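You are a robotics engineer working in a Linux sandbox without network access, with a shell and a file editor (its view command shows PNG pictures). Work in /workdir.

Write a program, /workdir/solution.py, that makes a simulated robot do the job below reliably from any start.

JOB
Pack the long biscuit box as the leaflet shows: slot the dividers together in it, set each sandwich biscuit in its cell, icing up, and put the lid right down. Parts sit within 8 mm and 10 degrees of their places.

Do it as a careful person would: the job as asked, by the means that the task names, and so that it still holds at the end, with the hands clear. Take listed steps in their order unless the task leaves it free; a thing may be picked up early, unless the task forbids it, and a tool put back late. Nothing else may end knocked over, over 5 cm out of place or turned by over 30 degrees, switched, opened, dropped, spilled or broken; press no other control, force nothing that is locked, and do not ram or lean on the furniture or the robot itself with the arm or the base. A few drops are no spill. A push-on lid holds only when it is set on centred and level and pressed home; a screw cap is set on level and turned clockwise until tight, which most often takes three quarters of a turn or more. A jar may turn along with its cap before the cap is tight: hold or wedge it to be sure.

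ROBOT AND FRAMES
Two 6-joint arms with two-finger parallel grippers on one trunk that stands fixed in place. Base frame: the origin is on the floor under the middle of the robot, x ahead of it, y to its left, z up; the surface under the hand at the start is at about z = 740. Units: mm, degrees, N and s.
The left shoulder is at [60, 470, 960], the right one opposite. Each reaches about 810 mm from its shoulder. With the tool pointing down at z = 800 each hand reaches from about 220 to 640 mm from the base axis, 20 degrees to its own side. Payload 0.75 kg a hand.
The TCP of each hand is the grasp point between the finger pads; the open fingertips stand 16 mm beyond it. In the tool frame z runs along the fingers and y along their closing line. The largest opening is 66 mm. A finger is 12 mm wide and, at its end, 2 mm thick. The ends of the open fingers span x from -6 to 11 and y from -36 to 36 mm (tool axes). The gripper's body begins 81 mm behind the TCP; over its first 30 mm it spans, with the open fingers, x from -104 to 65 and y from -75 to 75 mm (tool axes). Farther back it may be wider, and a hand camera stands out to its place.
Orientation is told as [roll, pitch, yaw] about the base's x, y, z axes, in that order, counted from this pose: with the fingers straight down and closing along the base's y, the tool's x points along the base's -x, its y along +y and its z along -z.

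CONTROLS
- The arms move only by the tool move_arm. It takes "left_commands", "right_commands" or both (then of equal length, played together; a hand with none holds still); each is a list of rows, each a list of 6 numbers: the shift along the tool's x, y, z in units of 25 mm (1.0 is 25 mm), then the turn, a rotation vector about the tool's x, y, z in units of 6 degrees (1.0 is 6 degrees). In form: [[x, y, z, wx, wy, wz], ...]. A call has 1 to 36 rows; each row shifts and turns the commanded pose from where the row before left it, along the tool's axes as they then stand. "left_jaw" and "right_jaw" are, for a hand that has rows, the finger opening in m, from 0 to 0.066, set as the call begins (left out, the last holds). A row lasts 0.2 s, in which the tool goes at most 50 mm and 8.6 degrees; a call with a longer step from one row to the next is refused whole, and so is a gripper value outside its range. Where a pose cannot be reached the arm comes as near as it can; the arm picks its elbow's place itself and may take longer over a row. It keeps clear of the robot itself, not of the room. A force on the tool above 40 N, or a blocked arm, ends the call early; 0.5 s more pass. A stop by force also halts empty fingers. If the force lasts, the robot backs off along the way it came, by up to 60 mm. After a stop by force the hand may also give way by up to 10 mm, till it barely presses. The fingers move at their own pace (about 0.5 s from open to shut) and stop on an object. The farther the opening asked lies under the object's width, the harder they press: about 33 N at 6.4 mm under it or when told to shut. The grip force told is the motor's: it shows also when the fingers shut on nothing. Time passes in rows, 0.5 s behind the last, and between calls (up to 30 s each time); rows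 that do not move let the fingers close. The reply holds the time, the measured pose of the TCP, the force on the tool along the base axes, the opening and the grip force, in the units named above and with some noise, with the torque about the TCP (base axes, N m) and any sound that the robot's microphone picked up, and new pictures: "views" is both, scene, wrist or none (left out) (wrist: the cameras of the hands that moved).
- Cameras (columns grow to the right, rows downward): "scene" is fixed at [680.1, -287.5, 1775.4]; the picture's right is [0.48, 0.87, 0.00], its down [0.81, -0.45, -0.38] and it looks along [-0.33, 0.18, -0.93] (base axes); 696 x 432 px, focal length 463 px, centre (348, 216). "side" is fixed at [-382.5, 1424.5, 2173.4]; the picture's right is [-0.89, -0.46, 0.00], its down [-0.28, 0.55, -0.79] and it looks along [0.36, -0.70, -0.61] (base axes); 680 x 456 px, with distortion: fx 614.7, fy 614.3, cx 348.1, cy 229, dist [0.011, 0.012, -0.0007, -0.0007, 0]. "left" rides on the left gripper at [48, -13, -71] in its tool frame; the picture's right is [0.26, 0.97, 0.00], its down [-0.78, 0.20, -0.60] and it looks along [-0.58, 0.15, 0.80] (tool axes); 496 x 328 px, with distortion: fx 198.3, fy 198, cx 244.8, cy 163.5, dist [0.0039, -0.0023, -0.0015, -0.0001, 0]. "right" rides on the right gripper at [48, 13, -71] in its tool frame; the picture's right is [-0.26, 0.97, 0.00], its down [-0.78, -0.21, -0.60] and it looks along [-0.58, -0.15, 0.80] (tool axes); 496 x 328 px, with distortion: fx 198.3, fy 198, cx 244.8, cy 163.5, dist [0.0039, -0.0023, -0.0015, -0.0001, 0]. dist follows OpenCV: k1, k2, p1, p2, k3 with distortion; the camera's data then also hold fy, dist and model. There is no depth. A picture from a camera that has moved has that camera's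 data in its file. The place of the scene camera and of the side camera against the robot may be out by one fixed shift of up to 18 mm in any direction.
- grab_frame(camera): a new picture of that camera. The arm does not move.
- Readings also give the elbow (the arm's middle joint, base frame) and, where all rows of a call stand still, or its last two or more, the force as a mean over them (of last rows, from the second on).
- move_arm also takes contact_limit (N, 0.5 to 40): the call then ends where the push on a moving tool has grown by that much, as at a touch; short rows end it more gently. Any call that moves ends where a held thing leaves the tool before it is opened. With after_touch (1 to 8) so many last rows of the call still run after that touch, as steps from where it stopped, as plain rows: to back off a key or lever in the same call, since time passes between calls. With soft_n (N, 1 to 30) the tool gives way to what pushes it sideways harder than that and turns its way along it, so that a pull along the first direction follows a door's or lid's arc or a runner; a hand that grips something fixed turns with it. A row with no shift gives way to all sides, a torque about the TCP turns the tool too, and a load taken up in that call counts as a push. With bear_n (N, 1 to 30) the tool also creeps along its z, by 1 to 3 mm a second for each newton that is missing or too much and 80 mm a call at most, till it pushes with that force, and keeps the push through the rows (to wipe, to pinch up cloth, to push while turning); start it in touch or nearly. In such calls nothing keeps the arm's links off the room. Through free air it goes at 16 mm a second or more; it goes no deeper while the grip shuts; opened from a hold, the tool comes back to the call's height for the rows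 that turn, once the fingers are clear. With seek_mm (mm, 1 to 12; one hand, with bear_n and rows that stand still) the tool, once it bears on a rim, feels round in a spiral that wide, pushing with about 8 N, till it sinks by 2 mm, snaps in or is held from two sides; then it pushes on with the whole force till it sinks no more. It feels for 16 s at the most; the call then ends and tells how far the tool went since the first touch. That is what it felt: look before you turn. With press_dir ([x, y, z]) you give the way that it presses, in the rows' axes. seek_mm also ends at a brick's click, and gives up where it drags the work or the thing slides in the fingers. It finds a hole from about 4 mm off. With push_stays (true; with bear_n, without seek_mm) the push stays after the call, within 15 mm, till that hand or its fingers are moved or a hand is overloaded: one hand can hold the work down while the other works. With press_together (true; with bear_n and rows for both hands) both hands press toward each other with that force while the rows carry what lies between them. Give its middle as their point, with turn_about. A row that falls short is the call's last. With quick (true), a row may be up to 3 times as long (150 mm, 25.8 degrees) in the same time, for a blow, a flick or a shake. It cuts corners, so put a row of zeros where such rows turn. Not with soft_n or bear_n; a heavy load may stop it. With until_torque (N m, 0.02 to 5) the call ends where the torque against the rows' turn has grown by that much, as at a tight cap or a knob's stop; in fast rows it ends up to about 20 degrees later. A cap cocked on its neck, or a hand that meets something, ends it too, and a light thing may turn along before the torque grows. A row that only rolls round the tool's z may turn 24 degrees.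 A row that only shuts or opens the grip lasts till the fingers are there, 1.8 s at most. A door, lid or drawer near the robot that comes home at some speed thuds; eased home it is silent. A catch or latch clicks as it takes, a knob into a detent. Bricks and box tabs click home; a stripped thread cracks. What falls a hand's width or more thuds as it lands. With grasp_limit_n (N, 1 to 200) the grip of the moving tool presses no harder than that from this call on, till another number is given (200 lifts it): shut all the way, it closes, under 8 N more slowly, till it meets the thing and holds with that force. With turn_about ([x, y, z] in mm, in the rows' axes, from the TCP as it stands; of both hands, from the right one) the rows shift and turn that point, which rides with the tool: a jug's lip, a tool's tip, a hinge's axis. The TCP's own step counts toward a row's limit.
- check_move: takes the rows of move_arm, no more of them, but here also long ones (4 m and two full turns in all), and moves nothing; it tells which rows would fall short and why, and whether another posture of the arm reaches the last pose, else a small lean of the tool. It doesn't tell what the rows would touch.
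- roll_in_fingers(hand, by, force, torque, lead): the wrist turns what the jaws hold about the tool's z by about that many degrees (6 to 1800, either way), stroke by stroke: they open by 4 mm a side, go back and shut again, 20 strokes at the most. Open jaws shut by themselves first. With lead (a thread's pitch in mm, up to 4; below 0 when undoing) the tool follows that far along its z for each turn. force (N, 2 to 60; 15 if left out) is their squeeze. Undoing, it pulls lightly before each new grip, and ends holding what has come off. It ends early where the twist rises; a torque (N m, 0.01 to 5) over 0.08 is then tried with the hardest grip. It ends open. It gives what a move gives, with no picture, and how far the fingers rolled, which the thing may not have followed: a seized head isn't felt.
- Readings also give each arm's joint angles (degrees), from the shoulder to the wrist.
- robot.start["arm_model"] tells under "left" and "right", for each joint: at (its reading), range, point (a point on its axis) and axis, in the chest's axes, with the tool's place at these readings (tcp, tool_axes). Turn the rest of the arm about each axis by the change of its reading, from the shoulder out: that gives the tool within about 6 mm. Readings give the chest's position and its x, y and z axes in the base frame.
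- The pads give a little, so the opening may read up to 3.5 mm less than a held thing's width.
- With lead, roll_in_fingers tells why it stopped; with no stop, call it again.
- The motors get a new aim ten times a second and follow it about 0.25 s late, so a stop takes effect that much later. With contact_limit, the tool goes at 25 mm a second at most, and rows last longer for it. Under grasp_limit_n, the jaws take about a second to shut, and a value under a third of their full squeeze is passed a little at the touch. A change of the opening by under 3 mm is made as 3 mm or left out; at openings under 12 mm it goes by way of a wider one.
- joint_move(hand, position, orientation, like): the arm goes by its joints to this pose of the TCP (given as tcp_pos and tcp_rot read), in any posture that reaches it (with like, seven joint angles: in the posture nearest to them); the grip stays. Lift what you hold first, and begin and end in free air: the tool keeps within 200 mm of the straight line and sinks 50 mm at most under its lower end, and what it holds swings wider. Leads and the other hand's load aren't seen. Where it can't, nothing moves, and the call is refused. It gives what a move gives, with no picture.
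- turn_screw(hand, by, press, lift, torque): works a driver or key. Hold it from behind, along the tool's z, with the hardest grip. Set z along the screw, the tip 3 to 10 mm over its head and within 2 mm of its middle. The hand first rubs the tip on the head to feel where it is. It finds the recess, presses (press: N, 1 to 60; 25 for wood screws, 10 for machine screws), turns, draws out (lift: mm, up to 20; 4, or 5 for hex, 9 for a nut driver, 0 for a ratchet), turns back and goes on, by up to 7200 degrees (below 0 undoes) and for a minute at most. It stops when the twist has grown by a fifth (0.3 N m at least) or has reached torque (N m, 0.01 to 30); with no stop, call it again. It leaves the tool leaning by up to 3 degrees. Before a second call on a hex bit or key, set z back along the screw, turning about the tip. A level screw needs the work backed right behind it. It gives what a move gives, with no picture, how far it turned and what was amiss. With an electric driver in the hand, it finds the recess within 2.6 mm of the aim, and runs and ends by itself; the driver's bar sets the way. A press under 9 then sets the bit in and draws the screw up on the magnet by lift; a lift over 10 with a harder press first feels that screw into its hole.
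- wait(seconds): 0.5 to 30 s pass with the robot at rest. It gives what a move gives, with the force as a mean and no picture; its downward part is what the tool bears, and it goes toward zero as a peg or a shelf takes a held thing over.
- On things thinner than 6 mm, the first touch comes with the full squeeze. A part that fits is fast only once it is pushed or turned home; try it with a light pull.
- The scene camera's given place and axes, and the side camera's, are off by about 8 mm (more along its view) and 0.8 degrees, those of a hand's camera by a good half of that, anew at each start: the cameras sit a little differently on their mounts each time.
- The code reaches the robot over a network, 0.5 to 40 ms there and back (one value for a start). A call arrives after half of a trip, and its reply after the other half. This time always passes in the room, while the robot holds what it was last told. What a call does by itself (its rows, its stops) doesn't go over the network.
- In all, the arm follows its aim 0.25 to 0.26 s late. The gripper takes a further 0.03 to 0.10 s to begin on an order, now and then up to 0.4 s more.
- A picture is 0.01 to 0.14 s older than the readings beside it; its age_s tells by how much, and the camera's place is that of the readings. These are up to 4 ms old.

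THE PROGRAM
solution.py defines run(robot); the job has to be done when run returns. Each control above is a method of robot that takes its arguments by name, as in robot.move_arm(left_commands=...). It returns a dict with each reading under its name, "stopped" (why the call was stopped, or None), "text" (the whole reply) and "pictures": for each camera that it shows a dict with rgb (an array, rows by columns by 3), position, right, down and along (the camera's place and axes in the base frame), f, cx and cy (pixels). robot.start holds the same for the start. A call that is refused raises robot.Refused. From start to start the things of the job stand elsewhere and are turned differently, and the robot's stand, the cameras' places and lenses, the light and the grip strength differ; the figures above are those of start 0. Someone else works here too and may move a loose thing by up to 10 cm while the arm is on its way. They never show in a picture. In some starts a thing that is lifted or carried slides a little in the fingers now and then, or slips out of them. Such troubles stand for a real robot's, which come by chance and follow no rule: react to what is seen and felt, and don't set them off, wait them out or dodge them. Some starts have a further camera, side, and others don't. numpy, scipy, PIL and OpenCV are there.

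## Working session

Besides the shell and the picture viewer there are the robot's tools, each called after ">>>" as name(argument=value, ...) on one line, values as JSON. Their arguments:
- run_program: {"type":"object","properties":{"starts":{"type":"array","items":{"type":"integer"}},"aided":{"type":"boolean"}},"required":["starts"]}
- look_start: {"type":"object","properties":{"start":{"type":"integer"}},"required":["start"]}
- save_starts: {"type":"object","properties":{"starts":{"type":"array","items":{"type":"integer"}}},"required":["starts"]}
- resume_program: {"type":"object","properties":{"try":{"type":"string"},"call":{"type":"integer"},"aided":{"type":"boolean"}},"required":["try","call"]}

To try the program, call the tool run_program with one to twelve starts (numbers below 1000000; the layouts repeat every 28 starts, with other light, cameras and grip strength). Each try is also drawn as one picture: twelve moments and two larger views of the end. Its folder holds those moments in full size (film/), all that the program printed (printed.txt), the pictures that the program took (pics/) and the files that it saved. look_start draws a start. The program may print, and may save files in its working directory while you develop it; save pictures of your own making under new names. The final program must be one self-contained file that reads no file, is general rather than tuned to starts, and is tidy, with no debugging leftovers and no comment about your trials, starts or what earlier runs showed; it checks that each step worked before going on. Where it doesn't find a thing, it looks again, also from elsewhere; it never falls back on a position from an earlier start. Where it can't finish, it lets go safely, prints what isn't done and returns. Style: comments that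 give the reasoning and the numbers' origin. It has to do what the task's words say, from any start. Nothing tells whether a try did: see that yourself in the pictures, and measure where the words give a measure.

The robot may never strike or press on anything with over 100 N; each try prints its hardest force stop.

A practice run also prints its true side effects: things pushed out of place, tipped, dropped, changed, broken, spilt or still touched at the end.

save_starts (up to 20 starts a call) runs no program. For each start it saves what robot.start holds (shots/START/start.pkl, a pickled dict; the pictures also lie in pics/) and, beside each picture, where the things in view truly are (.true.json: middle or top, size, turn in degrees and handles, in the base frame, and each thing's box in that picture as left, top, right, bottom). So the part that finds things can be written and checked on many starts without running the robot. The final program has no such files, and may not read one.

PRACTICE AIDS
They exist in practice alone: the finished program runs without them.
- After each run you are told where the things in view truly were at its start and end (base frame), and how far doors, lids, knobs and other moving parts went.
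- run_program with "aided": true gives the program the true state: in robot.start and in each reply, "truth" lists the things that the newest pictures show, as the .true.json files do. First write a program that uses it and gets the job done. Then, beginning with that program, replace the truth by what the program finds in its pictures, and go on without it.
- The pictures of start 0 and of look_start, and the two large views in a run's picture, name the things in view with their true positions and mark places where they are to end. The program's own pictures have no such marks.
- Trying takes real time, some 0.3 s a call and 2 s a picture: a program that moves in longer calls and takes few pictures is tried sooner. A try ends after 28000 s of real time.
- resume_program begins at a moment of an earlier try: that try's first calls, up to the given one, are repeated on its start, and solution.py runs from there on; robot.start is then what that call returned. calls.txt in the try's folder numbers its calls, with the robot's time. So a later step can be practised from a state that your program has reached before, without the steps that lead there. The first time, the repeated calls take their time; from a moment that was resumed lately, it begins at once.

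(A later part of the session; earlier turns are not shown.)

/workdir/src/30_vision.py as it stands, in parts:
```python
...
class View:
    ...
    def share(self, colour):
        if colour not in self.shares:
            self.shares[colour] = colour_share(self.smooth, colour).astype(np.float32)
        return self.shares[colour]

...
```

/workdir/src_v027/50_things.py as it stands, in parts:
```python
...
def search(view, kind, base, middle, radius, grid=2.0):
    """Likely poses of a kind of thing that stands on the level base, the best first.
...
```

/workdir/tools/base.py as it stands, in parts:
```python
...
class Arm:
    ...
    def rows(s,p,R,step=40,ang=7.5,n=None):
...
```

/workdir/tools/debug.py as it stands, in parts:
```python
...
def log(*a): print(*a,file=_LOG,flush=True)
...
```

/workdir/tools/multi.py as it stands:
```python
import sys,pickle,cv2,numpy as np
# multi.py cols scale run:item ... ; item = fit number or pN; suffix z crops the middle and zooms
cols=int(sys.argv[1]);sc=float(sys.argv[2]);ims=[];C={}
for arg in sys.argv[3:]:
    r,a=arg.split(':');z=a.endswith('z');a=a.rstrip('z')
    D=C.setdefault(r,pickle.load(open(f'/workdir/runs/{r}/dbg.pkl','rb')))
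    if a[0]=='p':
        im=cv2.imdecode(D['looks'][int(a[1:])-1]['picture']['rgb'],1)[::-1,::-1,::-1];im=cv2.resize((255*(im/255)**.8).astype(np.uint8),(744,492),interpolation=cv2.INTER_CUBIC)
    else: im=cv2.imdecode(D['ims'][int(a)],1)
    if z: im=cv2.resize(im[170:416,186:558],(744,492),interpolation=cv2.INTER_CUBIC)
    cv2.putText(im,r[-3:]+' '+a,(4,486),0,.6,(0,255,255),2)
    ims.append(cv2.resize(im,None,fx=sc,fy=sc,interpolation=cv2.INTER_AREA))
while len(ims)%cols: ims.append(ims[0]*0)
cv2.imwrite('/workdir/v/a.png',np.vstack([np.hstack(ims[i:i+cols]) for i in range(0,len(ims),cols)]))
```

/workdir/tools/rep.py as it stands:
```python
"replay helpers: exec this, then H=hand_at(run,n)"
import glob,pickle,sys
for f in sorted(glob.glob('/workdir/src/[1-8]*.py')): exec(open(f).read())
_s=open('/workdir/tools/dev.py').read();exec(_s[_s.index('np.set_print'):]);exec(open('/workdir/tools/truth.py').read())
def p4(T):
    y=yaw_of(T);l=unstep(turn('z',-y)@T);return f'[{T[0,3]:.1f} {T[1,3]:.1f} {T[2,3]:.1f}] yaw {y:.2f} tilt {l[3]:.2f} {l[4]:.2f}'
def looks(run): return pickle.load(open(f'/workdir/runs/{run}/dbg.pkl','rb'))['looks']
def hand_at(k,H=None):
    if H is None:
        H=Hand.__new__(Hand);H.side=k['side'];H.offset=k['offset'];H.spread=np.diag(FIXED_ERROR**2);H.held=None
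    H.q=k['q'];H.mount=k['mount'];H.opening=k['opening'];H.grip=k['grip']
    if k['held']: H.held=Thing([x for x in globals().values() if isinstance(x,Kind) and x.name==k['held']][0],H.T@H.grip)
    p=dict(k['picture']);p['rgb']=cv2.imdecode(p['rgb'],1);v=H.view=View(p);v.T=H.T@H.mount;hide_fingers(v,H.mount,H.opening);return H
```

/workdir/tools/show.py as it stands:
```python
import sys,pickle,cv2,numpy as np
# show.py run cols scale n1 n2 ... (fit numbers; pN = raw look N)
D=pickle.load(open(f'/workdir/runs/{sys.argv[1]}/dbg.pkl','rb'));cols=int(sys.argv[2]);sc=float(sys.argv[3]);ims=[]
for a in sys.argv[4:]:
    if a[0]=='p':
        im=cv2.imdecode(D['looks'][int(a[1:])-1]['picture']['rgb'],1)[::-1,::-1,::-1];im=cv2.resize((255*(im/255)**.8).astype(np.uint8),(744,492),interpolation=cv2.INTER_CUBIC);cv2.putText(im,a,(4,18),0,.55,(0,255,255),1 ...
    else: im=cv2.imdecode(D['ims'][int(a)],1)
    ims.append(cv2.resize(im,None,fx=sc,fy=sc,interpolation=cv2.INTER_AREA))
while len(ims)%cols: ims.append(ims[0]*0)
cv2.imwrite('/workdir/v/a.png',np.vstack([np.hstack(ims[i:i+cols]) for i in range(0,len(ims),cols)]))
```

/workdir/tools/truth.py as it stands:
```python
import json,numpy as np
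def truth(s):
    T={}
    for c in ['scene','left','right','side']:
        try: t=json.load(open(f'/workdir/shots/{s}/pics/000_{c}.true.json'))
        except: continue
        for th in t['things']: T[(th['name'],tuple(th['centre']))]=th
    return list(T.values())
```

```bash
cd /workdir && grep -n 'lid\|TROUBLE\|^look' runs/028_start78/log.txt | tail -n 75 | head -45 | cut -c1-160; python3 tools/show.py 028_start78 3 0.75 286 287 289 290 292 294 300 310 312
```

```text
555:look 71 left t=566.5 open 65.8 [358.1 30.4 842.1] yaw -0.26 tilt 0.11 0.30
564:look 72 left t=570.0 open 65.8 [402.9 180.6 787.4] yaw -42.65 tilt -0.45 0.19
573:look 73 left t=586.2 open 28.2 [351.6 12.7 798.0] yaw -46.77 tilt -0.04 0.65
584:look 74 left t=601.6 open 66.0 [351.8 6.9 788.4] yaw -46.50 tilt 0.32 -1.72
601:look 75 left t=604.9 open 66.0 [537.3 171.0 789.1] yaw -31.29 tilt -0.41 -13.97
614:look 76 left t=629.4 open 32.2 [348.6 -43.8 799.4] yaw -32.58 tilt -0.10 -14.10
623:look 77 left t=639.7 open 66.0 [345.7 -45.8 789.6] yaw -33.05 tilt -1.37 -14.26
640:look 78 left t=643.0 open 66.0 [470.1 173.6 788.8] yaw -32.51 tilt -0.42 -21.08
649:look 79 left t=658.8 open 32.2 [348.6 -97.6 801.3] yaw -32.86 tilt -0.07 -21.39
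658:look 80 left t=668.9 open 66.0 [344.5 -94.4 788.6] yaw -33.19 tilt -0.86 -20.81
675:look 81 left t=673.3 open 66.0 [340.9 182.1 788.2] yaw -45.44 tilt -0.35 0.25
685:look 82 left t=690.5 open 29.4 [264.3 62.5 798.8] yaw -74.11 tilt -0.03 0.31
692:look 83 right t=707.0 open 65.8 [264.0 63.1 785.9] yaw 105.80 tilt 0.42 -6.66
707:look 84 right t=736.4 open 28.6 [341.1 -137.9 800.6] yaw 133.18 tilt -0.26 -7.06
718:look 85 right t=750.6 open 65.7 [337.2 -138.9 788.3] yaw 135.66 tilt -0.34 -9.01
730:look 86 right t=757.2 open 65.7 [331.2 -45.3 917.3] yaw -0.01 tilt -1.10 -0.08
787:look 87 right t=760.7 open 65.7 [429.6 -67.0 917.0] yaw 14.86 tilt -0.33 -14.72
788:   fit 288 locate lid m372 s0.61 pic 87 
790:look 88 right t=764.7 open 65.7 [475.7 -105.5 926.5] yaw 54.85 tilt -0.09 -9.63
791:   fit 289 locate lid m477 s0.86 pic 88 
792:      -> lid [515.9 -61.3 740.0] yaw -1.44 tilt 0.00 0.00 off [ 0.08 -0.24 -0.03 -0.7  -1.25 -1.56]
794:look 89 right t=769.2 open 65.7 [519.4 -62.0 797.3] yaw -1.77 tilt -0.21 -23.67
795:   fit 290 locate lid m162 s0.46 pic 89 
796:   fit 291 locate lid m171 s0.49 pic 89 
797:TROUBLE the lid isn't where it was
799:look 90 right t=773.2 open 65.7 [442.1 -87.1 926.5] yaw 20.06 tilt 0.05 -10.16
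800:   fit 292 locate lid m410 s0.66 pic 90 
801:   fit 293 locate lid m388 s0.65 pic 90 
803:look 91 right t=778.3 open 65.7 [494.9 -136.8 924.4] yaw 74.96 tilt -0.19 -9.82
805:look 92 right t=784.0 open 65.7 [422.4 -54.4 917.0] yaw -4.94 tilt 0.23 -14.87
806:   fit 294 locate lid m397 s0.63 pic 92 
807:   fit 295 locate lid m406 s0.65 pic 92 
809:look 93 right t=788.0 open 65.7 [486.0 -155.7 925.3] yaw 19.78 tilt -0.06 -10.06
810:   fit 296 locate lid m529 s0.80 pic 93 
811:      -> lid [517.8 -44.8 744.1] yaw -2.52 tilt 0.00 0.00 off [ 0.07 -0.5  -0.27  1.52 -2.19 -1.08]
813:look 94 right t=791.6 open 65.7 [524.1 -52.7 799.0] yaw -1.75 tilt -2.34 -28.34
814:   fit 297 locate lid m237 s0.70 pic 94 
815:      -> lid [515.7 -49.1 737.4] yaw -4.17 tilt 0.00 0.00 off [ 0.08 -0.36 -0.03  0.97 -0.89 -1.33]
822:TROUBLE the fingers don't get down to the lid
825:look 95 right t=806.9 open 65.7 [519.5 -48.8 791.8] yaw -4.29 tilt -0.14 -27.93
826:   fit 298 locate lid m187 s0.54 pic 95 
827:      -> lid [523.3 -56.4 735.6] yaw -1.60 tilt 0.00 0.00 off [ 0.11 -0.45 -0.11 -0.09 -0.98 -1.56]
829:look 96 right t=808.8 open 65.7 [527.0 -56.9 791.7] yaw -1.76 tilt -0.08 -28.05
830:   fit 299 locate lid m177 s0.55 pic 96 
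831:      -> lid [523.9 -56.9 736.7] yaw -1.11 tilt 0.00 0.00 off [ 0.1  -0.42 -0.12 -0.5  -1.02 -1.64]
```

View /workdir/v/a.png

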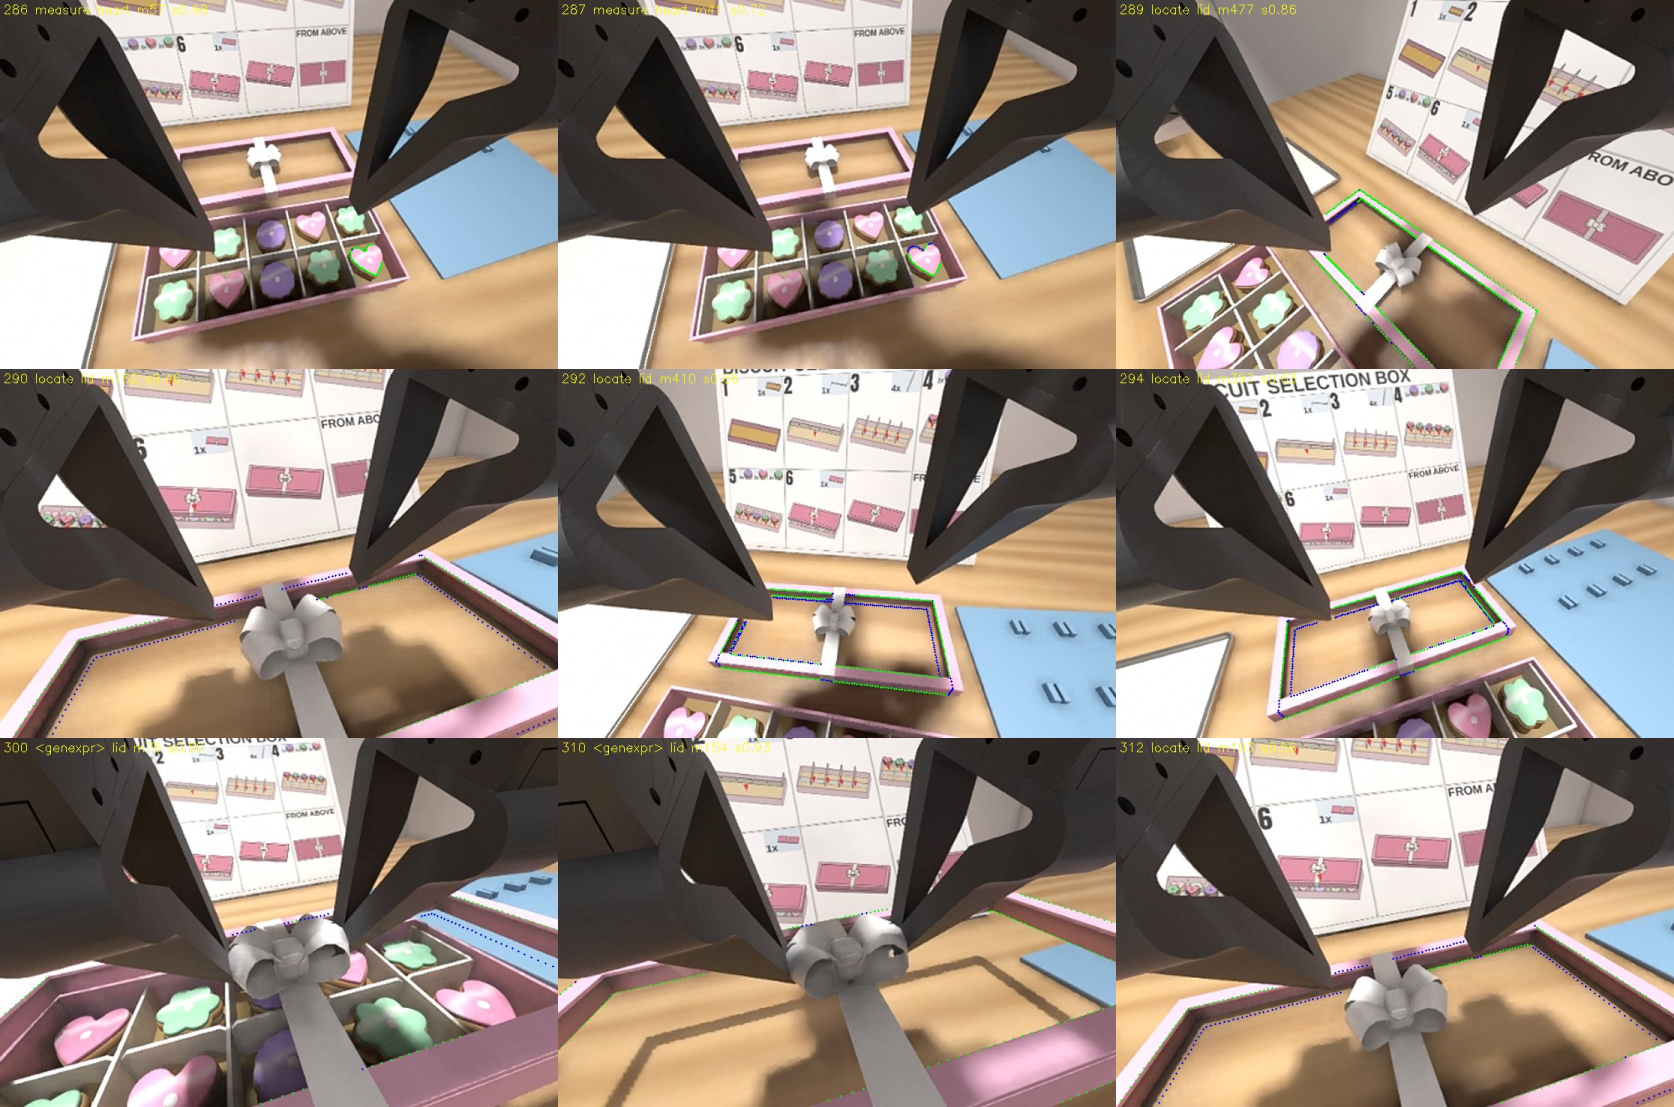

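```bash
cd /workdir && cat > tools/t31.py <<'E'
exec(open('/workdir/tools/rep.py').read())
L=looks(sys.argv[1]);col=sys.argv[2];rows=[]
for n in sys.argv[3:]:
    H=hand_at(L[int(n)-1]);v=H.view
    a=v.rgb[::-1,::-1,::-1].astype(np.uint8);b=(255*v.share(col))[::-1,::-1].astype(np.uint8)
    rows.append(cv2.resize(np.hstack([a,cv2.cvtColor(b,cv2.COLOR_GRAY2BGR)]),None,fx=1.5,fy=1.5,interpolation=cv2.INTER_CUBIC)[200:])
cv2.imwrite('/workdir/v/a.png',np.vstack(rows))
E
python3 tools/t31.py 028_start78 pink 89 90 97 && python3 - <<'E'
exec(open('/workdir/tools/rep.py').read())
L=looks('028_start78');v=hand_at(L[88]).view
im=v.rgb[::-1,::-1]
for r in range(226,250): print(r,im[r,130].astype(int),im[r,70].astype(int))
E
```

```text
226 [161 107 121] [230 174 114]
227 [152  99 106] [233 178 118]
228 [106  60  64] [234 179 124]
229 [98 58 60] [228 177 138]
230 [99 62 63] [255 212 201]
231 [98 61 63] [255 230 242]
232 [100  62  65] [255 230 253]
233 [98 62 64] [255 229 255]
234 [97 62 64] [255 230 255]
235 [91 59 59] [255 230 255]
236 [88 60 58] [255 229 255]
237 [71 48 42] [255 228 252]
238 [66 47 37] [255 232 255]
239 [68 50 38] [255 212 234]
240 [70 51 39] [148  99 115]
241 [69 47 31] [118  73  82]
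242 [105  77  52] [94 59 62]
243 [160 126  92] [61 34 33]
244 [166 127  87] [47 26 24]
245 [169 128  87] [44 26 24]
246 [172 128  86] [46 29 27]
247 [179 134  90] [47 29 29]
248 [182 135  91] [47 29 29]
249 [182 134  89] [47 30 29]
```

View /workdir/v/a.png

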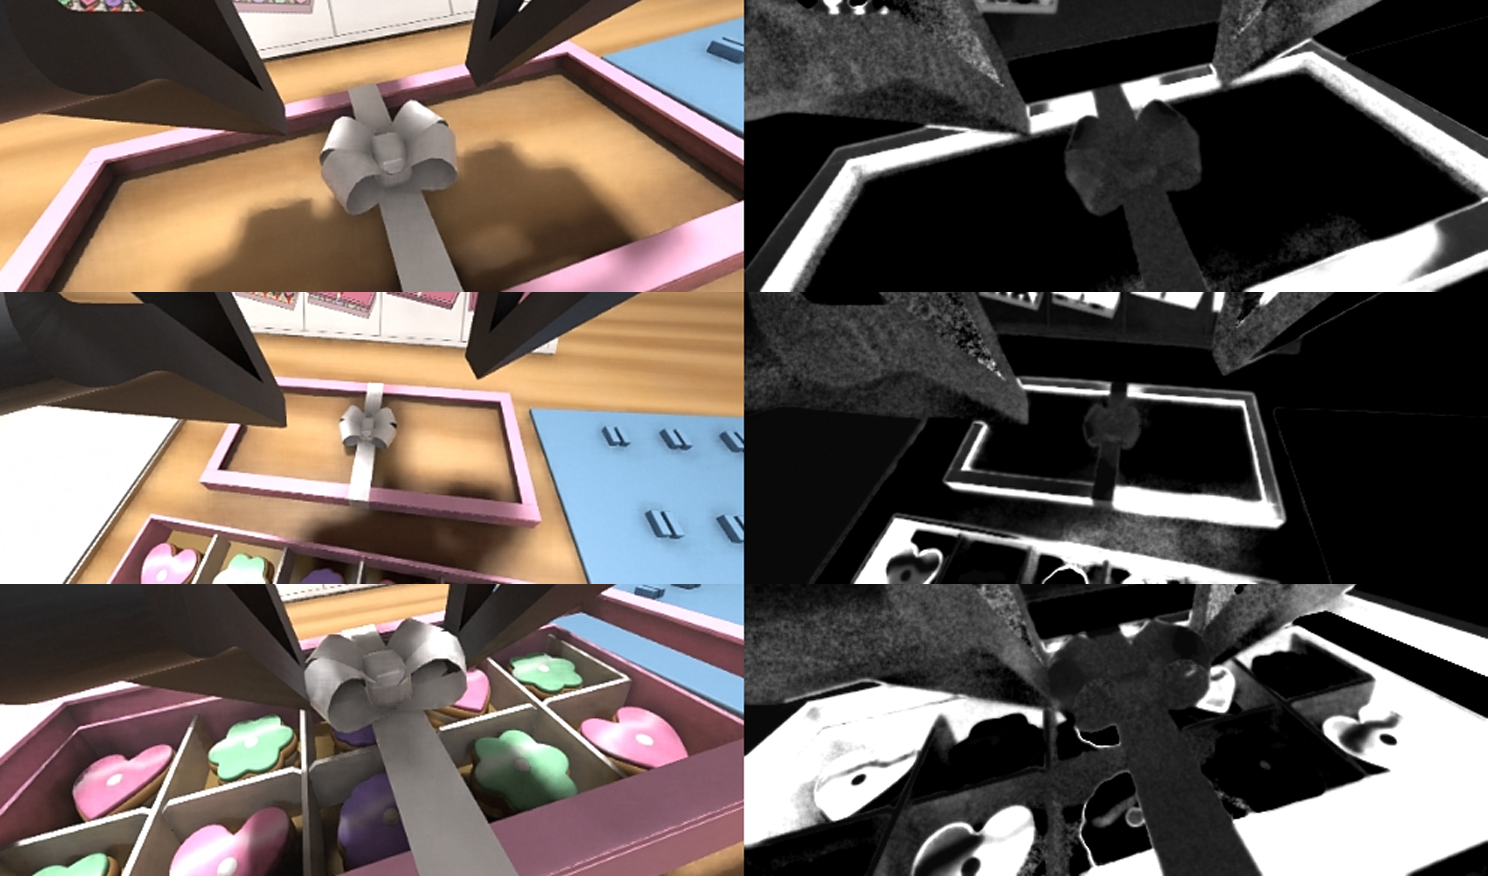

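```bash
cd /workdir && grep -n -B14 "can't reach" runs/028_start77/log.txt | grep -v '   fit' | cut -c1-170; cat runs/028_start77/printed.txt; grep -h 'Trouble' runs/028_start*/printed.txt | sort | uniq -c | sort -rn
```

```text
736-   MEASURED short divider [-0.3 -0.7 -0.2] yaw -0.85 tilt -1.75 0.37
737-      mv r by [ -98.23 -305.59  151.72] err [-3.52  0.18 -1.9 ] str 329 sag [-0.33 -1.33 -0.9   0.07  0.61 -0.23]
738-      mv l by [  78.57 -269.45 -153.03] err [ 1.41  1.25 -0.69] str 430 sag [-0.01 -1.34 -0.21  0.04 -0.35  0.02]
739-look 84 left t=747.1 open 65.9 [382.0 149.7 789.0] yaw -34.33 tilt -0.14 -7.28
741-      -> heart [379.7 149.9 744.1] yaw 8.03 tilt 0.00 0.00 off [-0.01 -0.5   0.1  -3.46 -1.47 -2.5 ]
742-      mv l by [  2.48   2.33 -13.94] err [-0.02 -0.1   1.09] str 427 sag [ 0.01 -1.27 -0.27 -0.01 -0.3   0.06]
743-      mv l by [  0.02   0.1  -17.09] err [ 1.03 -0.77  1.85] str 427 sag [ 0.01 -1.27 -0.27 -0.01 -0.3   0.06]
744-shut left 31.4 2.7 [384.2 152.5 757.8] yaw -36.14 tilt 0.06 -7.25
745-      mv l by [ 0.    0.   43.45] err [-1.93 -0.09  0.08] str 430 sag [ 0.01 -1.27 -0.27 -0.01 -0.3   0.06]
746-      mv l by [ -60.31 -168.66   -0.16] err [ 0.5   2.73 -0.91] str 538 sag [-0.06 -1.24 -0.37  0.04 -0.34 -0.12]
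747-look 85 left t=759.6 open 31.4 [323.8 -14.4 802.8] yaw -14.41 tilt 0.13 -7.02
750:TROUBLE the left arm can't reach [326. -14. 756.]
751:TROUBLE the left arm can't reach [ 425. -185.  804.]
Trouble: the heart doesn't show in the fingers.
Trouble: the heart doesn't show in the fingers.
Trouble: the heart doesn't show in the fingers.
Trouble: the heart isn't where it was.
Trouble: the left arm can't reach [326. -14. 756.].
Trouble: the left arm can't reach [ 425. -185.  804.].
Trouble: the fingers don't get down to the lid.
The box is packed and its lid is down.
      9 Trouble: the heart doesn't show in the fingers.
      6 Trouble: the round biscuit doesn't show in the fingers.
      5 Trouble: the fingers don't get down to the heart.
      4 Trouble: the fingers don't get down to the lid.
      3 Trouble: the box isn't where it was.
      2 Trouble: the lid doesn't show in the fingers.
      2 Trouble: the heart isn't where it was.
      1 Trouble: the short divider isn't where it was.
      1 Trouble: the long divider has been moved.
      1 Trouble: the lid isn't where it was.
      1 Trouble: the lid has been moved.
      1 Trouble: the left arm can't reach [326. -14. 756.].
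      1 Trouble: the left arm can't reach [ 425. -185.  804.].
      1 Trouble: the heart doesn't show in its place.
      1 Trouble: the flower has slipped out of the fingers.
```

```bash
cd /workdir && head -60 runs/028_start69/log.txt | grep -v ' mv ' | cut -c1-170; cat tools/mock.py | head -80
```

```text
look 1 right t=6.6 open 65.9 [375.8 -131.3 934.5] yaw -0.20 tilt -0.30 0.30
   fit 1 locate box m350 s0.95 pic 1 
      -> box [374.2 -178.5 740.0] yaw 12.28 tilt 0.00 0.00 off [ 0.04 -0.11 -0.07 -0.51  0.7   0.05]
look 2 right t=9.6 open 65.9 [350.3 -177.5 902.4] yaw 0.17 tilt -0.30 0.14
   fit 2 locate box m356 s0.98 pic 2 
      -> box [371.9 -178.3 740.0] yaw 10.54 tilt 0.00 0.00 off [-0.03 -0.06 -0.2  -0.5   0.87  2.02]
look 3 right t=12.4 open 65.9 [349.4 -112.7 873.7] yaw -30.15 tilt 0.02 0.06
   fit 3 locate box m320 s0.99 pic 3 
      -> box [371.7 -178.3 740.0] yaw 10.57 tilt 0.00 0.00 off [-0.04 -0.07 -0.19 -0.18  1.18  1.83]
look 4 right t=16.8 open 65.9 [372.4 -246.4 874.9] yaw 45.22 tilt -0.07 -0.07
   fit 4 locate box m331 s0.99 pic 4 
      -> box [371.7 -177.8 740.0] yaw 10.10 tilt 0.00 0.00 off [-0.2  -0.14 -0.3  -0.38  0.69  2.34]
look 5 left t=23.7 open 65.9 [278.3 -97.0 895.0] yaw -39.83 tilt 0.28 -24.50
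   fit 5 locate box m409 s0.89 pic 5 
      -> box [375.7 -183.9 740.0] yaw 8.87 tilt 0.00 0.00 off [ 0.03 -0.17 -0.13 -2.1  -2.97 -1.64]
look 6 left t=26.7 open 65.9 [313.7 -123.6 872.0] yaw -45.05 tilt -0.00 -29.70
   fit 6 locate box m322 s0.87 pic 6 
      -> box [375.6 -183.7 740.0] yaw 8.88 tilt 0.00 0.00 off [-0.   -0.23 -0.14 -2.14 -2.79 -1.63]
look 7 left t=29.1 open 65.9 [341.2 -83.8 862.1] yaw -60.14 tilt -0.06 -19.62
   fit 7 locate box m318 s0.90 pic 7 
      -> box [376.8 -181.0 740.0] yaw 9.81 tilt 0.00 0.00 off [-0.18 -0.37 -0.14 -1.4  -2.25 -3.09]
look 8 left t=31.8 open 65.9 [332.1 -181.6 834.4] yaw -44.89 tilt 0.03 -44.77
   fit 8 locate box m167 s0.58 pic 8 
      -> box [375.3 -181.2 739.9] yaw 11.12 tilt 0.00 0.00 off [-2.11 -0.19  0.49 -1.15 -6.53 -5.71]
look 9 right t=38.8 open 65.9 [303.1 -495.2 936.5] yaw -20.05 tilt 0.01 -0.03
   fit 9 locate long divider m232 s0.92 pic 9 
      -> long divider [369.8 -485.5 746.1] yaw -8.10 tilt 0.00 0.00 off [-0.86 -0.08 -0.2  -0.23  0.27  2.34]
   fit 10 locate long divider m85 s0.45 pic 9 
look 10 right t=44.8 open 65.9 [356.7 -583.1 792.4] yaw 82.09 tilt 0.19 0.18
   fit 11 locate long divider m222 s0.98 pic 10 
      -> long divider [371.1 -481.8 746.1] yaw -8.94 tilt 0.00 0.00 off [-0.86 -0.16 -0.34  1.33  0.39  2.33]
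shut right 1.1 20.5 [356.6 -579.7 759.2] yaw 81.09 tilt -0.19 0.11
look 11 right t=63.5 open 1.1 [397.0 -289.9 803.5] yaw 100.21 tilt 0.11 1.19
   fit 12 <genexpr> long divider m55 s1.00 pic 11 [-0.41  0.06 -0.04 -0.19  0.12 -0.05]
   fit 13 <genexpr> long divider m56 s1.00 pic 11 [-0.37  0.06 -0.29 -0.65  0.15 -0.13]
   fit 14 locate box m0 s0.00 pic 11 
look 12 right t=70.0 open 1.1 [336.7 -183.4 916.4] yaw 0.14 tilt -0.22 0.03
   fit 15 locate box m164 s0.49 pic 12 
   fit 16 locate box m338 s0.95 pic 12 
      -> box [397.7 -139.5 739.9] yaw 9.41 tilt 0.00 0.00 off [-0.85 -0.08 -0.23 -0.54  1.1   2.33]
"""Kinematic stand-in: python3 tools/mock.py start [seed]; runs solution.py in /workdir/runs/mock<start>"""
import sys,os,pickle,time
start=int(sys.argv[1]);seed=int(sys.argv[2]) if len(sys.argv)>2 else 0
src=open('/workdir/solution.py').read();exec(open('/workdir/tools/truth.py').read())
d=f'/workdir/runs/mock{start}';os.makedirs(d,exist_ok=True);os.chdir(d)
G={'__name__':'sol'};exec(compile(src,'solution.py','exec'),G);globals().update({k:v for k,v in G.items() if not k.startswith('__')})
rng=np.random.default_rng(seed+start)
COL=dict(pink=(220,135,150),card=(225,225,215),rose=(230,145,172),green=(130,185,150),lilac=(165,140,205),dark=(30,28,27),wood=(180,133,85),gold=(200,155,80),blue=(100,135,160),tray=(190,183,165),bake=(150,100,50),floor=(110,90,80))
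class O:
    def __init__(s,kind,T): s.kind,s.T=kind,T
def sol(colour,solids): return (colour,solids,Shape('x',solids,spacing=500).planes)
class Mock:
    class Refused(Exception): pass
    def __init__(s):
        st=pickle.load(open(f'/workdir/shots/{start}/start.pkl','rb'));T=truth(start);s.st=st;s.t=0;s.calls=0;s.pics=0
        s.obj=[]
        for t in T:
            k={'long biscuit box':BOX,'long divider':LONG,'short divider':SHORT}.get(t['name']) or {'h':HEART,'f':FLOWER,'r':ROUND}[t['name'][0]]
            s.obj.append(O(k,flat(*t['centre'][:2],t['foot_top_z'][0],t['yaw']+(0 if k is SHORT else 90))))
        s.box=[o for o in s.obj if o.kind is BOX][0];b=s.box.T
        import json;l=json.load(open('/workdir/tools/lids.json'))[str(start%28)];s.obj.append(O(LID,flat(max(l[0],b[0,3]+140),l[1],TABLE,0)))
        sh=[o.T for o in s.obj if o.kind is SHORT];s.mat=flat(*np.mean([x[:2,3] for x in sh],0),TABLE,wrap(yaw_of(sh[0]),180))
        bi=[o.T for o in s.obj if o.kind in(HEART,FLOWER,ROUND)];s.tray=flat(*np.mean([x[:2,3] for x in bi],0),TABLE,yaw_of(bi[0]))
        s.edge=b[0,3]-130
        s.solids={}
        for k in(BOX,LID,LONG,SHORT):
            s.solids[k]=[(k.shape.colour,[k.shape.corners[8*i:8*i+8] for i in range(len(k.shape.corners)//8)],k.shape.planes)]
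        s.solids[BOX].append(sol('gold',[block(-51,51,-129,129,0,FLOOR)]))
        s.solids[LID].append(sol('card',[block(-57.3,57.3,-7.5,7.5,18,19),block(-18,18,-26,26,19,30),block(-15,15,-23,23,19,33)]))
        for k in(HEART,FLOWER,ROUND): s.solids[k]=[sol('bake',[k.shape.corners*(.8,.8,.97)])]
        s.static=[(s.mat,sol('blue',[block(-200,70,-140,140,0,6)])),(s.tray,sol('tray',[block(-130,155,-105,105,0,4)]))]
        s.a={}
        for side in('left','right'):
            R=pose(st[side+'_tcp_pos'],Rotation.from_euler('xyz',st[side+'_tcp_rot'],degrees=True).as_matrix())@DOWN;v=View(st['pictures'][side]);nom=inv(R)@v.T
            s.a[side]=dict(cmd=R,q=joints(side,R),off=rng.normal(size=6)*FIXED_ERROR*.7,nom=nom,mount=nom@step(rng.normal(size=6)*(3,3,3,.3,.3,.3)),jaw=66.,held=None,rays=v.rays(np.stack(np.meshgrid(np.arange(992)/2-.25,np.arange(656)/2-.25),-1)).astype(np.float32),v=v)
        s.start=s.reply();s.start['pictures']=st['pictures'];s.start['left_joint angles']=s.start['right_joint angles']=[0]*7;s.hook=None
    def true(s,side): a=s.a[side];return forward(side,a['q']+a['off']+VARYING_ERROR*np.sin(a['q']/25))
    def reply(s,text='',stopped=None):
        r=dict(time=round(s.t,1),text=text,stopped=stopped,pictures={})
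        for side,a in s.a.items():
            T=forward(side,a['q']);r[side+'_tcp_pos']=T[:3,3].round(1).tolist();r[side+'_tcp_rot']=Rotation.from_matrix((T@DOWN)[:3,:3]).as_euler('xyz',degrees=True).round(1).tolist();r[side+'_opening']=a['jaw'];r[side+'_grip_force']=5.;r[side+'_contact_force']=[0,0,0]
        return r
    def render(s,side):
        s.pics+=1;a=s.a[side];v=a['v'];H=s.true(side);C=H@a['mount'];rays=a['rays'];w=rays@C[:3,:3].T.astype(np.float32)
        z=((TABLE-C[2,3])/np.minimum(w[...,2],-1e-3)).astype(np.float32);im=np.where((C[0,3]+z*w[...,0]>s.edge)[...,None],np.float32(COL['wood']),np.float32(COL['floor']))
        items=s.static+[(o.T,p) for o in s.obj for p in s.solids[o.kind]]+[(H,sol('dark',[on_finger(p,k,a['jaw']) for p in(WEDGE,KNUCKLE) for k in(1,-1)]))]
        for T,(col,solids,planes) in items:
            U=inv(C)@T;eye=inv(U)[:3,3]
            for pts,pl in zip(solids,planes):
                P=apply(U,pts)
                if P[:,2].max()<2: continue
                P[:,2]=np.maximum(P[:,2],2);px=v.project(P)*2;lo=np.clip(px.min(0)-8,0,(992,656)).astype(int);hi=np.clip(px.max(0)+8,0,(992,656)).astype(int)
                if (hi<=lo).any(): continue
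                sl=np.s_[lo[1]:hi[1],lo[0]:hi[0]];rate=rays[sl]@(pl[:,:3]@U[:3,:3].T).T.astype(np.float32);rate[rate==0]=1e-9
                t=(-(pl[:,:3]@eye+pl[:,3])).astype(np.float32)/rate;e=np.where(rate<0,t,-1e9);k=e.argmax(-1);e=e.max(-1);hit=(e<np.where(rate>0,t,1e9).min(-1))&(e>0)&(e<z[sl])
                z[sl][hit]=e[hit];im[sl][hit]=np.float32(COL[col])*(.75+.25*np.abs((pl[:,:3]@T[:3,:3].T)[:,2]))[k[hit]][:,None]
        for o in s.obj:
            if o.kind in(HEART,FLOWER,ROUND):
                P=apply(inv(C)@o.T,o.kind.shape.points)
                if P[:,2].min()<10 or o.T[:3,2]@(C[:3,3]-o.T[:3,3])<25: continue
                m=np.zeros(z.shape,np.uint8);cv2.fillPoly(m,[((v.project(P)*2+.5)*8).astype(np.int32)],1,shift=3);m=cv2.erode(m,np.ones((2,2),np.uint8))>0
                U=inv(C)@o.T;dz=(U[:3,2]@apply(U,(0,0,BISCUIT_HEIGHT)))/(rays[m]@U[:3,2]);ok=dz<z[m]+.5;mm=m.copy();mm[m]=ok;im[mm]=COL[o.kind.shape.colour];z[mm]=dz[ok]
        im=cv2.GaussianBlur(cv2.resize(im,(496,328),interpolation=cv2.INTER_AREA),(0,0),.5)+rng.normal(size=(328,496,3))*2
        N=forward(side,a['q'])@a['nom'];p=dict(s.st['pictures'][side]);p.update(rgb=im.clip(0,255).astype(np.uint8),position=N[:3,3],right=N[:3,0],down=N[:3,1],along=N[:3,2]);return p
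    def joint_move(s,hand,position,orientation,like=None):
        a=s.a[hand];a['cmd']=pose(position)@DOWN;a['q']=joints(hand,a['cmd'])-SAG*.5;return s.reply()
    def wait(s,seconds): s.t+=seconds;return s.reply()
    def grab_frame(s,camera): return dict(pictures={camera:s.render(camera) if camera in s.a else s.st['pictures'][camera]})
    def drop(s,a):
        o=a['held'];a['held']=None;r=inv(s.box.T)@o.T;inside=(np.abs(r[:2,3])<(52,130)).all() and o is not s.box
        z=TABLE+(((RIM-16.5 if abs(yaw_of(r))<5 else RIM) if o.kind is LID else FLOOR) if inside else 4*(np.abs(apply(inv(s.tray),o.T[:3,3])[:2]-(12,0))<(142,105)).all())
        if o.T[2,3]-z>14 or o.T[2,3]-z<-7: print('MOCK release',o.kind.name,'from',round(o.T[2,3]-z,1))
        o.T=flat(o.T[0,3],o.T[1,3],z,yaw_of(o.T))
    def move_arm(s,views=None,**k):
        s.calls+=1;text=''
        for side,a in s.a.items():
            rows=k.get(side+'_commands')
            if not rows: continue
            assert 1<=len(rows)<=36
            if side+'_jaw' in k:
```

```bash
cd /workdir && sed -n 745,775p runs/028_start77/log.txt | cut -c1-170; cat > tools/t32.py <<'E'
exec(open('/workdir/tools/rep.py').read())
import re,os
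for run in sorted(r for r in os.listdir('/workdir/runs') if r[:3] in('027','028')):
    L=looks(run);log=open(f'/workdir/runs/{run}/log.txt').read().split('\n')
    sh=[float(re.search(r' s([0-9.]+) pic',l).group(1)) for l in log[:45] if 'locate box' in l][:8]
    print(run,sh,[k['side'][0] for k in L[:10]],'waist',np.round([L[i]['offset'][0] for i in (3,8)],2))
E
python3 tools/t32.py
```

```text
      mv l by [ 0.    0.   43.45] err [-1.93 -0.09  0.08] str 430 sag [ 0.01 -1.27 -0.27 -0.01 -0.3   0.06]
      mv l by [ -60.31 -168.66   -0.16] err [ 0.5   2.73 -0.91] str 538 sag [-0.06 -1.24 -0.37  0.04 -0.34 -0.12]
look 85 left t=759.6 open 31.4 [323.8 -14.4 802.8] yaw -14.41 tilt 0.13 -7.02
   fit 249 <genexpr> heart m17 s0.27 pic 85 [ 0.64  0.62 -0.    0.17 -0.26 -0.44]
   fit 250 <genexpr> heart m24 s0.51 pic 85 [  3.15  -2.75 -16.21   7.96 -16.77   7.59]
TROUBLE the left arm can't reach [326. -14. 756.]
TROUBLE the left arm can't reach [ 425. -185.  804.]
      mv l by [ 61.99 171.31 -17.61] err [ 0.64 -0.78  0.21] str 496 sag [-0.05 -1.25 -0.33  0.03 -0.32 -0.1 ]
look 86 left t=762.9 open 31.4 [386.7 156.2 785.5] yaw -27.85 tilt 8.11 9.03
   fit 251 <genexpr> heart m22 s0.35 pic 86 [-0.08 -0.1   0.06  0.12  0.12 -1.7 ]
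   fit 252 <genexpr> heart m47 s0.72 pic 86 [ 8.23  3.46 11.09 -8.09 23.41 -8.45]
      mv l by [  1.24  -5.45 -31.46] err [ 2.62 -1.27  5.43] str 407 sag [-0.05 -1.25 -0.33  0.03 -0.32 -0.1 ]
      mv l by [ 0.    0.   28.83] err [-0.14 -0.46  0.49] str 410 sag [-0.05 -1.25 -0.33  0.03 -0.32 -0.1 ]
      mv l by [-7.58  3.5  -0.08] err [ 0.16 -0.63 -0.03] str 429 sag [-0.01 -1.22 -0.4  -0.05 -0.17 -0.04]
look 87 left t=775.8 open 65.9 [383.2 151.9 788.8] yaw -36.11 tilt 0.13 -7.42
   fit 253 locate heart m59 s0.82 pic 87 
      -> heart [381.2 147.8 744.1] yaw 8.53 tilt 0.00 0.00 off [-0.   -0.39  0.16 -3.35 -1.47 -2.47]
      mv l by [  3.18  -2.93 -12.46] err [ 0.68 -0.43  1.15] str 430 sag [-0.01 -1.2  -0.37 -0.08 -0.19 -0.02]
      mv l by [ -0.68   0.43 -17.15] err [ 0.4  -0.87  0.49] str 429 sag [-0.01 -1.2  -0.37 -0.08 -0.19 -0.02]
shut left 30.4 3.9 [384.6 151.0 756.5] yaw -35.38 tilt 0.14 -6.74
      mv l by [ 0.    0.   44.75] err [-0.05 -1.36  1.46] str 434 sag [-0.01 -1.2  -0.37 -0.08 -0.19 -0.02]
      mv l by [ -62.6  -165.84   -1.58] err [ 2.06  0.91 -0.46] str 538 sag [-0.11 -1.3  -0.18  0.01 -0.37 -0.2 ]
look 88 left t=788.8 open 30.1 [325.2 -17.0 804.6] yaw -14.17 tilt -0.15 -6.98
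   fit 254 <genexpr> heart m22 s0.35 pic 88 [-0.56  0.55 -0.18  0.    0.39  0.29]
   fit 255 <genexpr> heart m28 s0.56 pic 88 [ -0.75  -1.21  -9.7    2.81 -16.1    4.49]
      mv l by [ -5.18   2.77 -60.7 ] err [ 0.5  -2.91  7.2 ] str 579 sag [-0.11 -1.3  -0.18  0.01 -0.37 -0.2 ]
      mv l by [ 0.    0.   39.46] err [-0.17 -0.67 -0.05] str 582 sag [-0.11 -1.3  -0.18  0.01 -0.37 -0.2 ]
      mv l by [-20.88 438.1  152.95] err [ 0.68 -1.95  2.87] str 316 sag [ 0.05 -1.27 -0.03 -0.04 -0.51 -0.06]
      mv r by [   5.   423.7 -154.9] err [ 2.48  0.21 -0.21] str 526 sag [-0.27 -1.36 -0.87  0.09  0.69 -0.14]
look 89 right t=804.2 open 65.9 [323.9 -17.7 785.3] yaw -13.72 tilt -0.21 -0.28
   fit 256 locate heart m69 s0.96 pic 89 
027_start28 [0.79, 0.96, 0.96, 0.95, 0.8, 0.91, 0.91, 0.85] ['r', 'r', 'r', 'r', 'r', 'r', 'r', 'r', 'r', 'l'] waist [0.   0.15]
027_start29 [0.97, 0.94, 0.88, 0.86, 0.94, 0.94, 0.97, 0.9] ['r', 'r', 'r', 'r', 'l', 'l', 'l', 'l', 'r', 'r'] waist [0.06 0.08]
027_start33 [0.99, 0.94, 0.96, 0.93, 0.91, 0.86, 0.87, 0.57] ['r', 'r', 'r', 'r', 'l', 'l', 'l', 'l', 'l', 'l'] waist [ 0.17 -0.08]
027_start37 [0.92, 0.94, 0.96, 0.93, 0.88, 0.81, 0.86, 0.71] ['r', 'r', 'r', 'r', 'l', 'l', 'l', 'l', 'r', 'r'] waist [0.27 0.88]
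027_start45 [0.98, 0.95, 0.92, 0.92, 0.91, 0.92, 0.98, 0.93] ['r', 'r', 'r', 'r', 'l', 'l', 'l', 'l', 'r', 'r'] waist [0.03 0.32]
027_start47 [0.9, 0.96, 0.94, 0.93, 0.86, 0.9, 0.92, 0.8] ['r', 'r', 'r', 'r', 'r', 'r', 'r', 'r', 'r', 'l'] waist [ 0.  -0.1]
028_start58 [0.97, 0.92, 0.97, 0.94, 0.93, 0.88, 0.93, 0.87] ['r', 'r', 'r', 'r', 'l', 'l', 'l', 'l', 'r', 'r'] waist [-0.18 -1.74]
028_start60 [0.95, 0.95, 0.82, 0.92, 0.86, 0.83, 0.85, 0.73] ['r', 'r', 'r', 'r', 'l', 'l', 'l', 'l', 'r', 'r'] waist [-0.06 -0.32]
028_start61 [0.98, 0.94, 0.94, 0.96, 0.92, 0.89, 0.91, 0.24] ['r', 'r', 'r', 'r', 'l', 'l', 'l', 'l', 'l', 'l'] waist [ 0.11 -0.07]
028_start67 [0.91, 0.98, 0.96, 0.99, 0.79, 0.76, 0.77, 0.69] ['r', 'r', 'r', 'r', 'r', 'l', 'l', 'l', 'l', 'l'] waist [-0.07 -0.08]
028_start69 [0.95, 0.98, 0.99, 0.99, 0.89, 0.87, 0.9, 0.58] ['r', 'r', 'r', 'r', 'l', 'l', 'l', 'l', 'r', 'r'] waist [-0.04 -0.85]
028_start70 [0.46, 0.6, 0.46, 0.62, 0.83, 0.94, 0.8, 0.97] ['r', 'r', 'r', 'r', 'r', 'r', 'r', 'r', 'r', 'l'] waist [ 0.   -0.09]
028_start71 [0.97, 0.98, 0.92, 0.92, 0.85, 0.82, 0.79, 0.58] ['r', 'r', 'r', 'r', 'l', 'l', 'l', 'l', 'l', 'l'] waist [ 0.   -0.14]
028_start73 [0.99, 0.94, 0.92, 0.98, 0.84, 0.92, 1.0, 0.95] ['r', 'r', 'r', 'r', 'l', 'l', 'l', 'l', 'r', 'r'] waist [0.06 0.16]
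028_start74 [0.97, 0.84, 0.79, 0.94, 0.86, 0.83, 0.98, 0.76] ['r', 'r', 'r', 'r', 'l', 'l', 'l', 'l', 'r', 'r'] waist [-0.38 -1.8 ]
028_start77 [0.9, 0.99, 0.95, 0.99, 0.88, 0.96, 0.98, 0.84] ['r', 'r', 'r', 'r', 'l', 'l', 'l', 'l', 'r', 'r'] waist [-0.06 -0.45]
028_start78 [0.78, 0.8, 0.84, 0.84, 0.96, 0.83, 0.95] ['r', 'r', 'r', 'r', 'r', 'r', 'r', 'r', 'r', 'l'] waist [0.   0.04]
028_start80 [0.94, 0.98, 0.95, 0.92, 0.96, 0.95, 0.96, 0.91] ['r', 'r', 'r', 'r', 'l', 'l', 'l', 'l', 'r', 'r'] waist [0.25 0.51]
```

```bash
cd /workdir && python3 tools/multi.py 3 0.75 028_start77:249z 028_start77:250z 028_start77:252z 028_start77:254z 028_start77:255z 028_start77:p85z 028_start70:1 028_start70:2 028_start67:8
```

```text
(no output)
```

View /workdir/v/a.png

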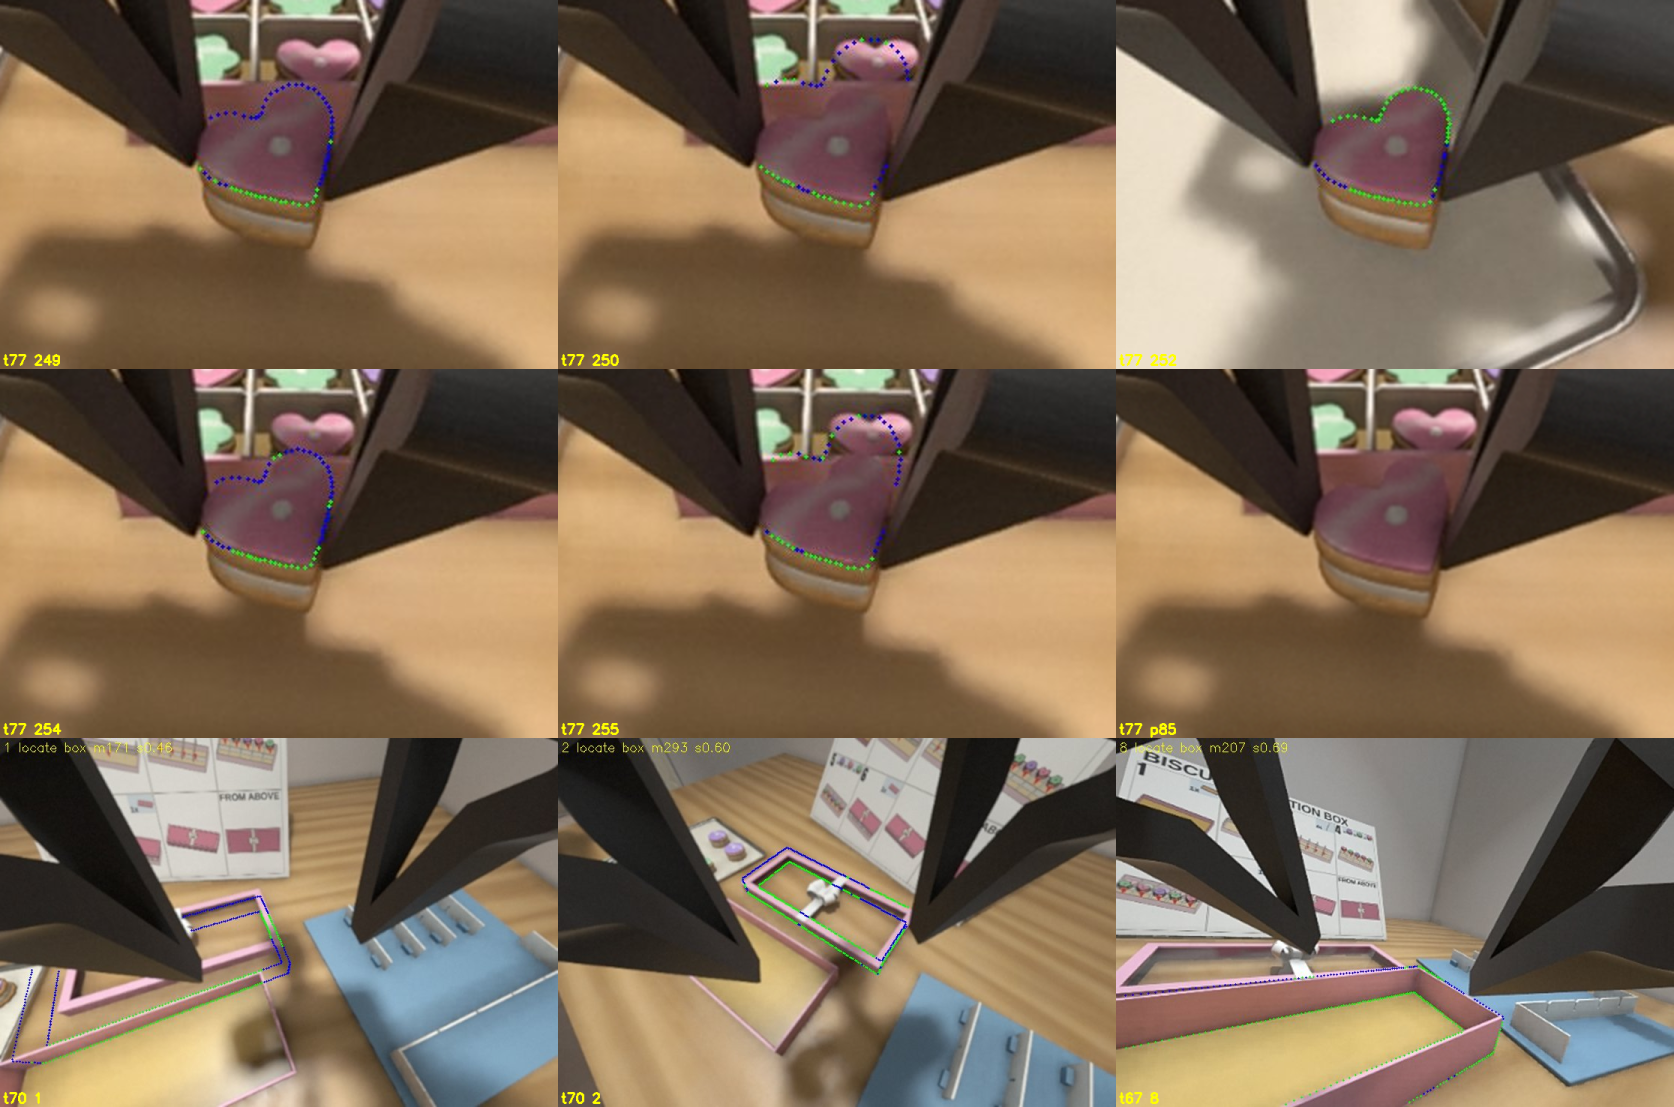

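```bash
cd /workdir && ls -la v/a.png src
```

```text
-rw-r--r-- 1 agent agent 1983068 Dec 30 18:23 v/a.png

src:
total 100
drwxr-xr-x  2 agent agent  4096 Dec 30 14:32 .
drwxr-xr-x 12 agent agent  4096 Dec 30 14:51 ..
-rw-r--r--  1 agent agent  2150 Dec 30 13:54 10_geometry.py
-rw-r--r--  1 agent agent  1775 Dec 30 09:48 20_arm.py
-rw-r--r--  1 agent agent 13454 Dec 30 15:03 30_vision.py
-rw-r--r--  1 agent agent  2703 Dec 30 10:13 40_hand.py
-rw-r--r--  1 agent agent  6857 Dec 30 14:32 50_things.py
-rw-r--r--  1 agent agent 12836 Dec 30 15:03 60_control.py
-rw-r--r--  1 agent agent 16589 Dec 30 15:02 70_table.py
-rw-r--r--  1 agent agent 16312 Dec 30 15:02 80_job.py
-rw-r--r--  1 agent agent  2990 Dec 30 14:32 90_run.py
```

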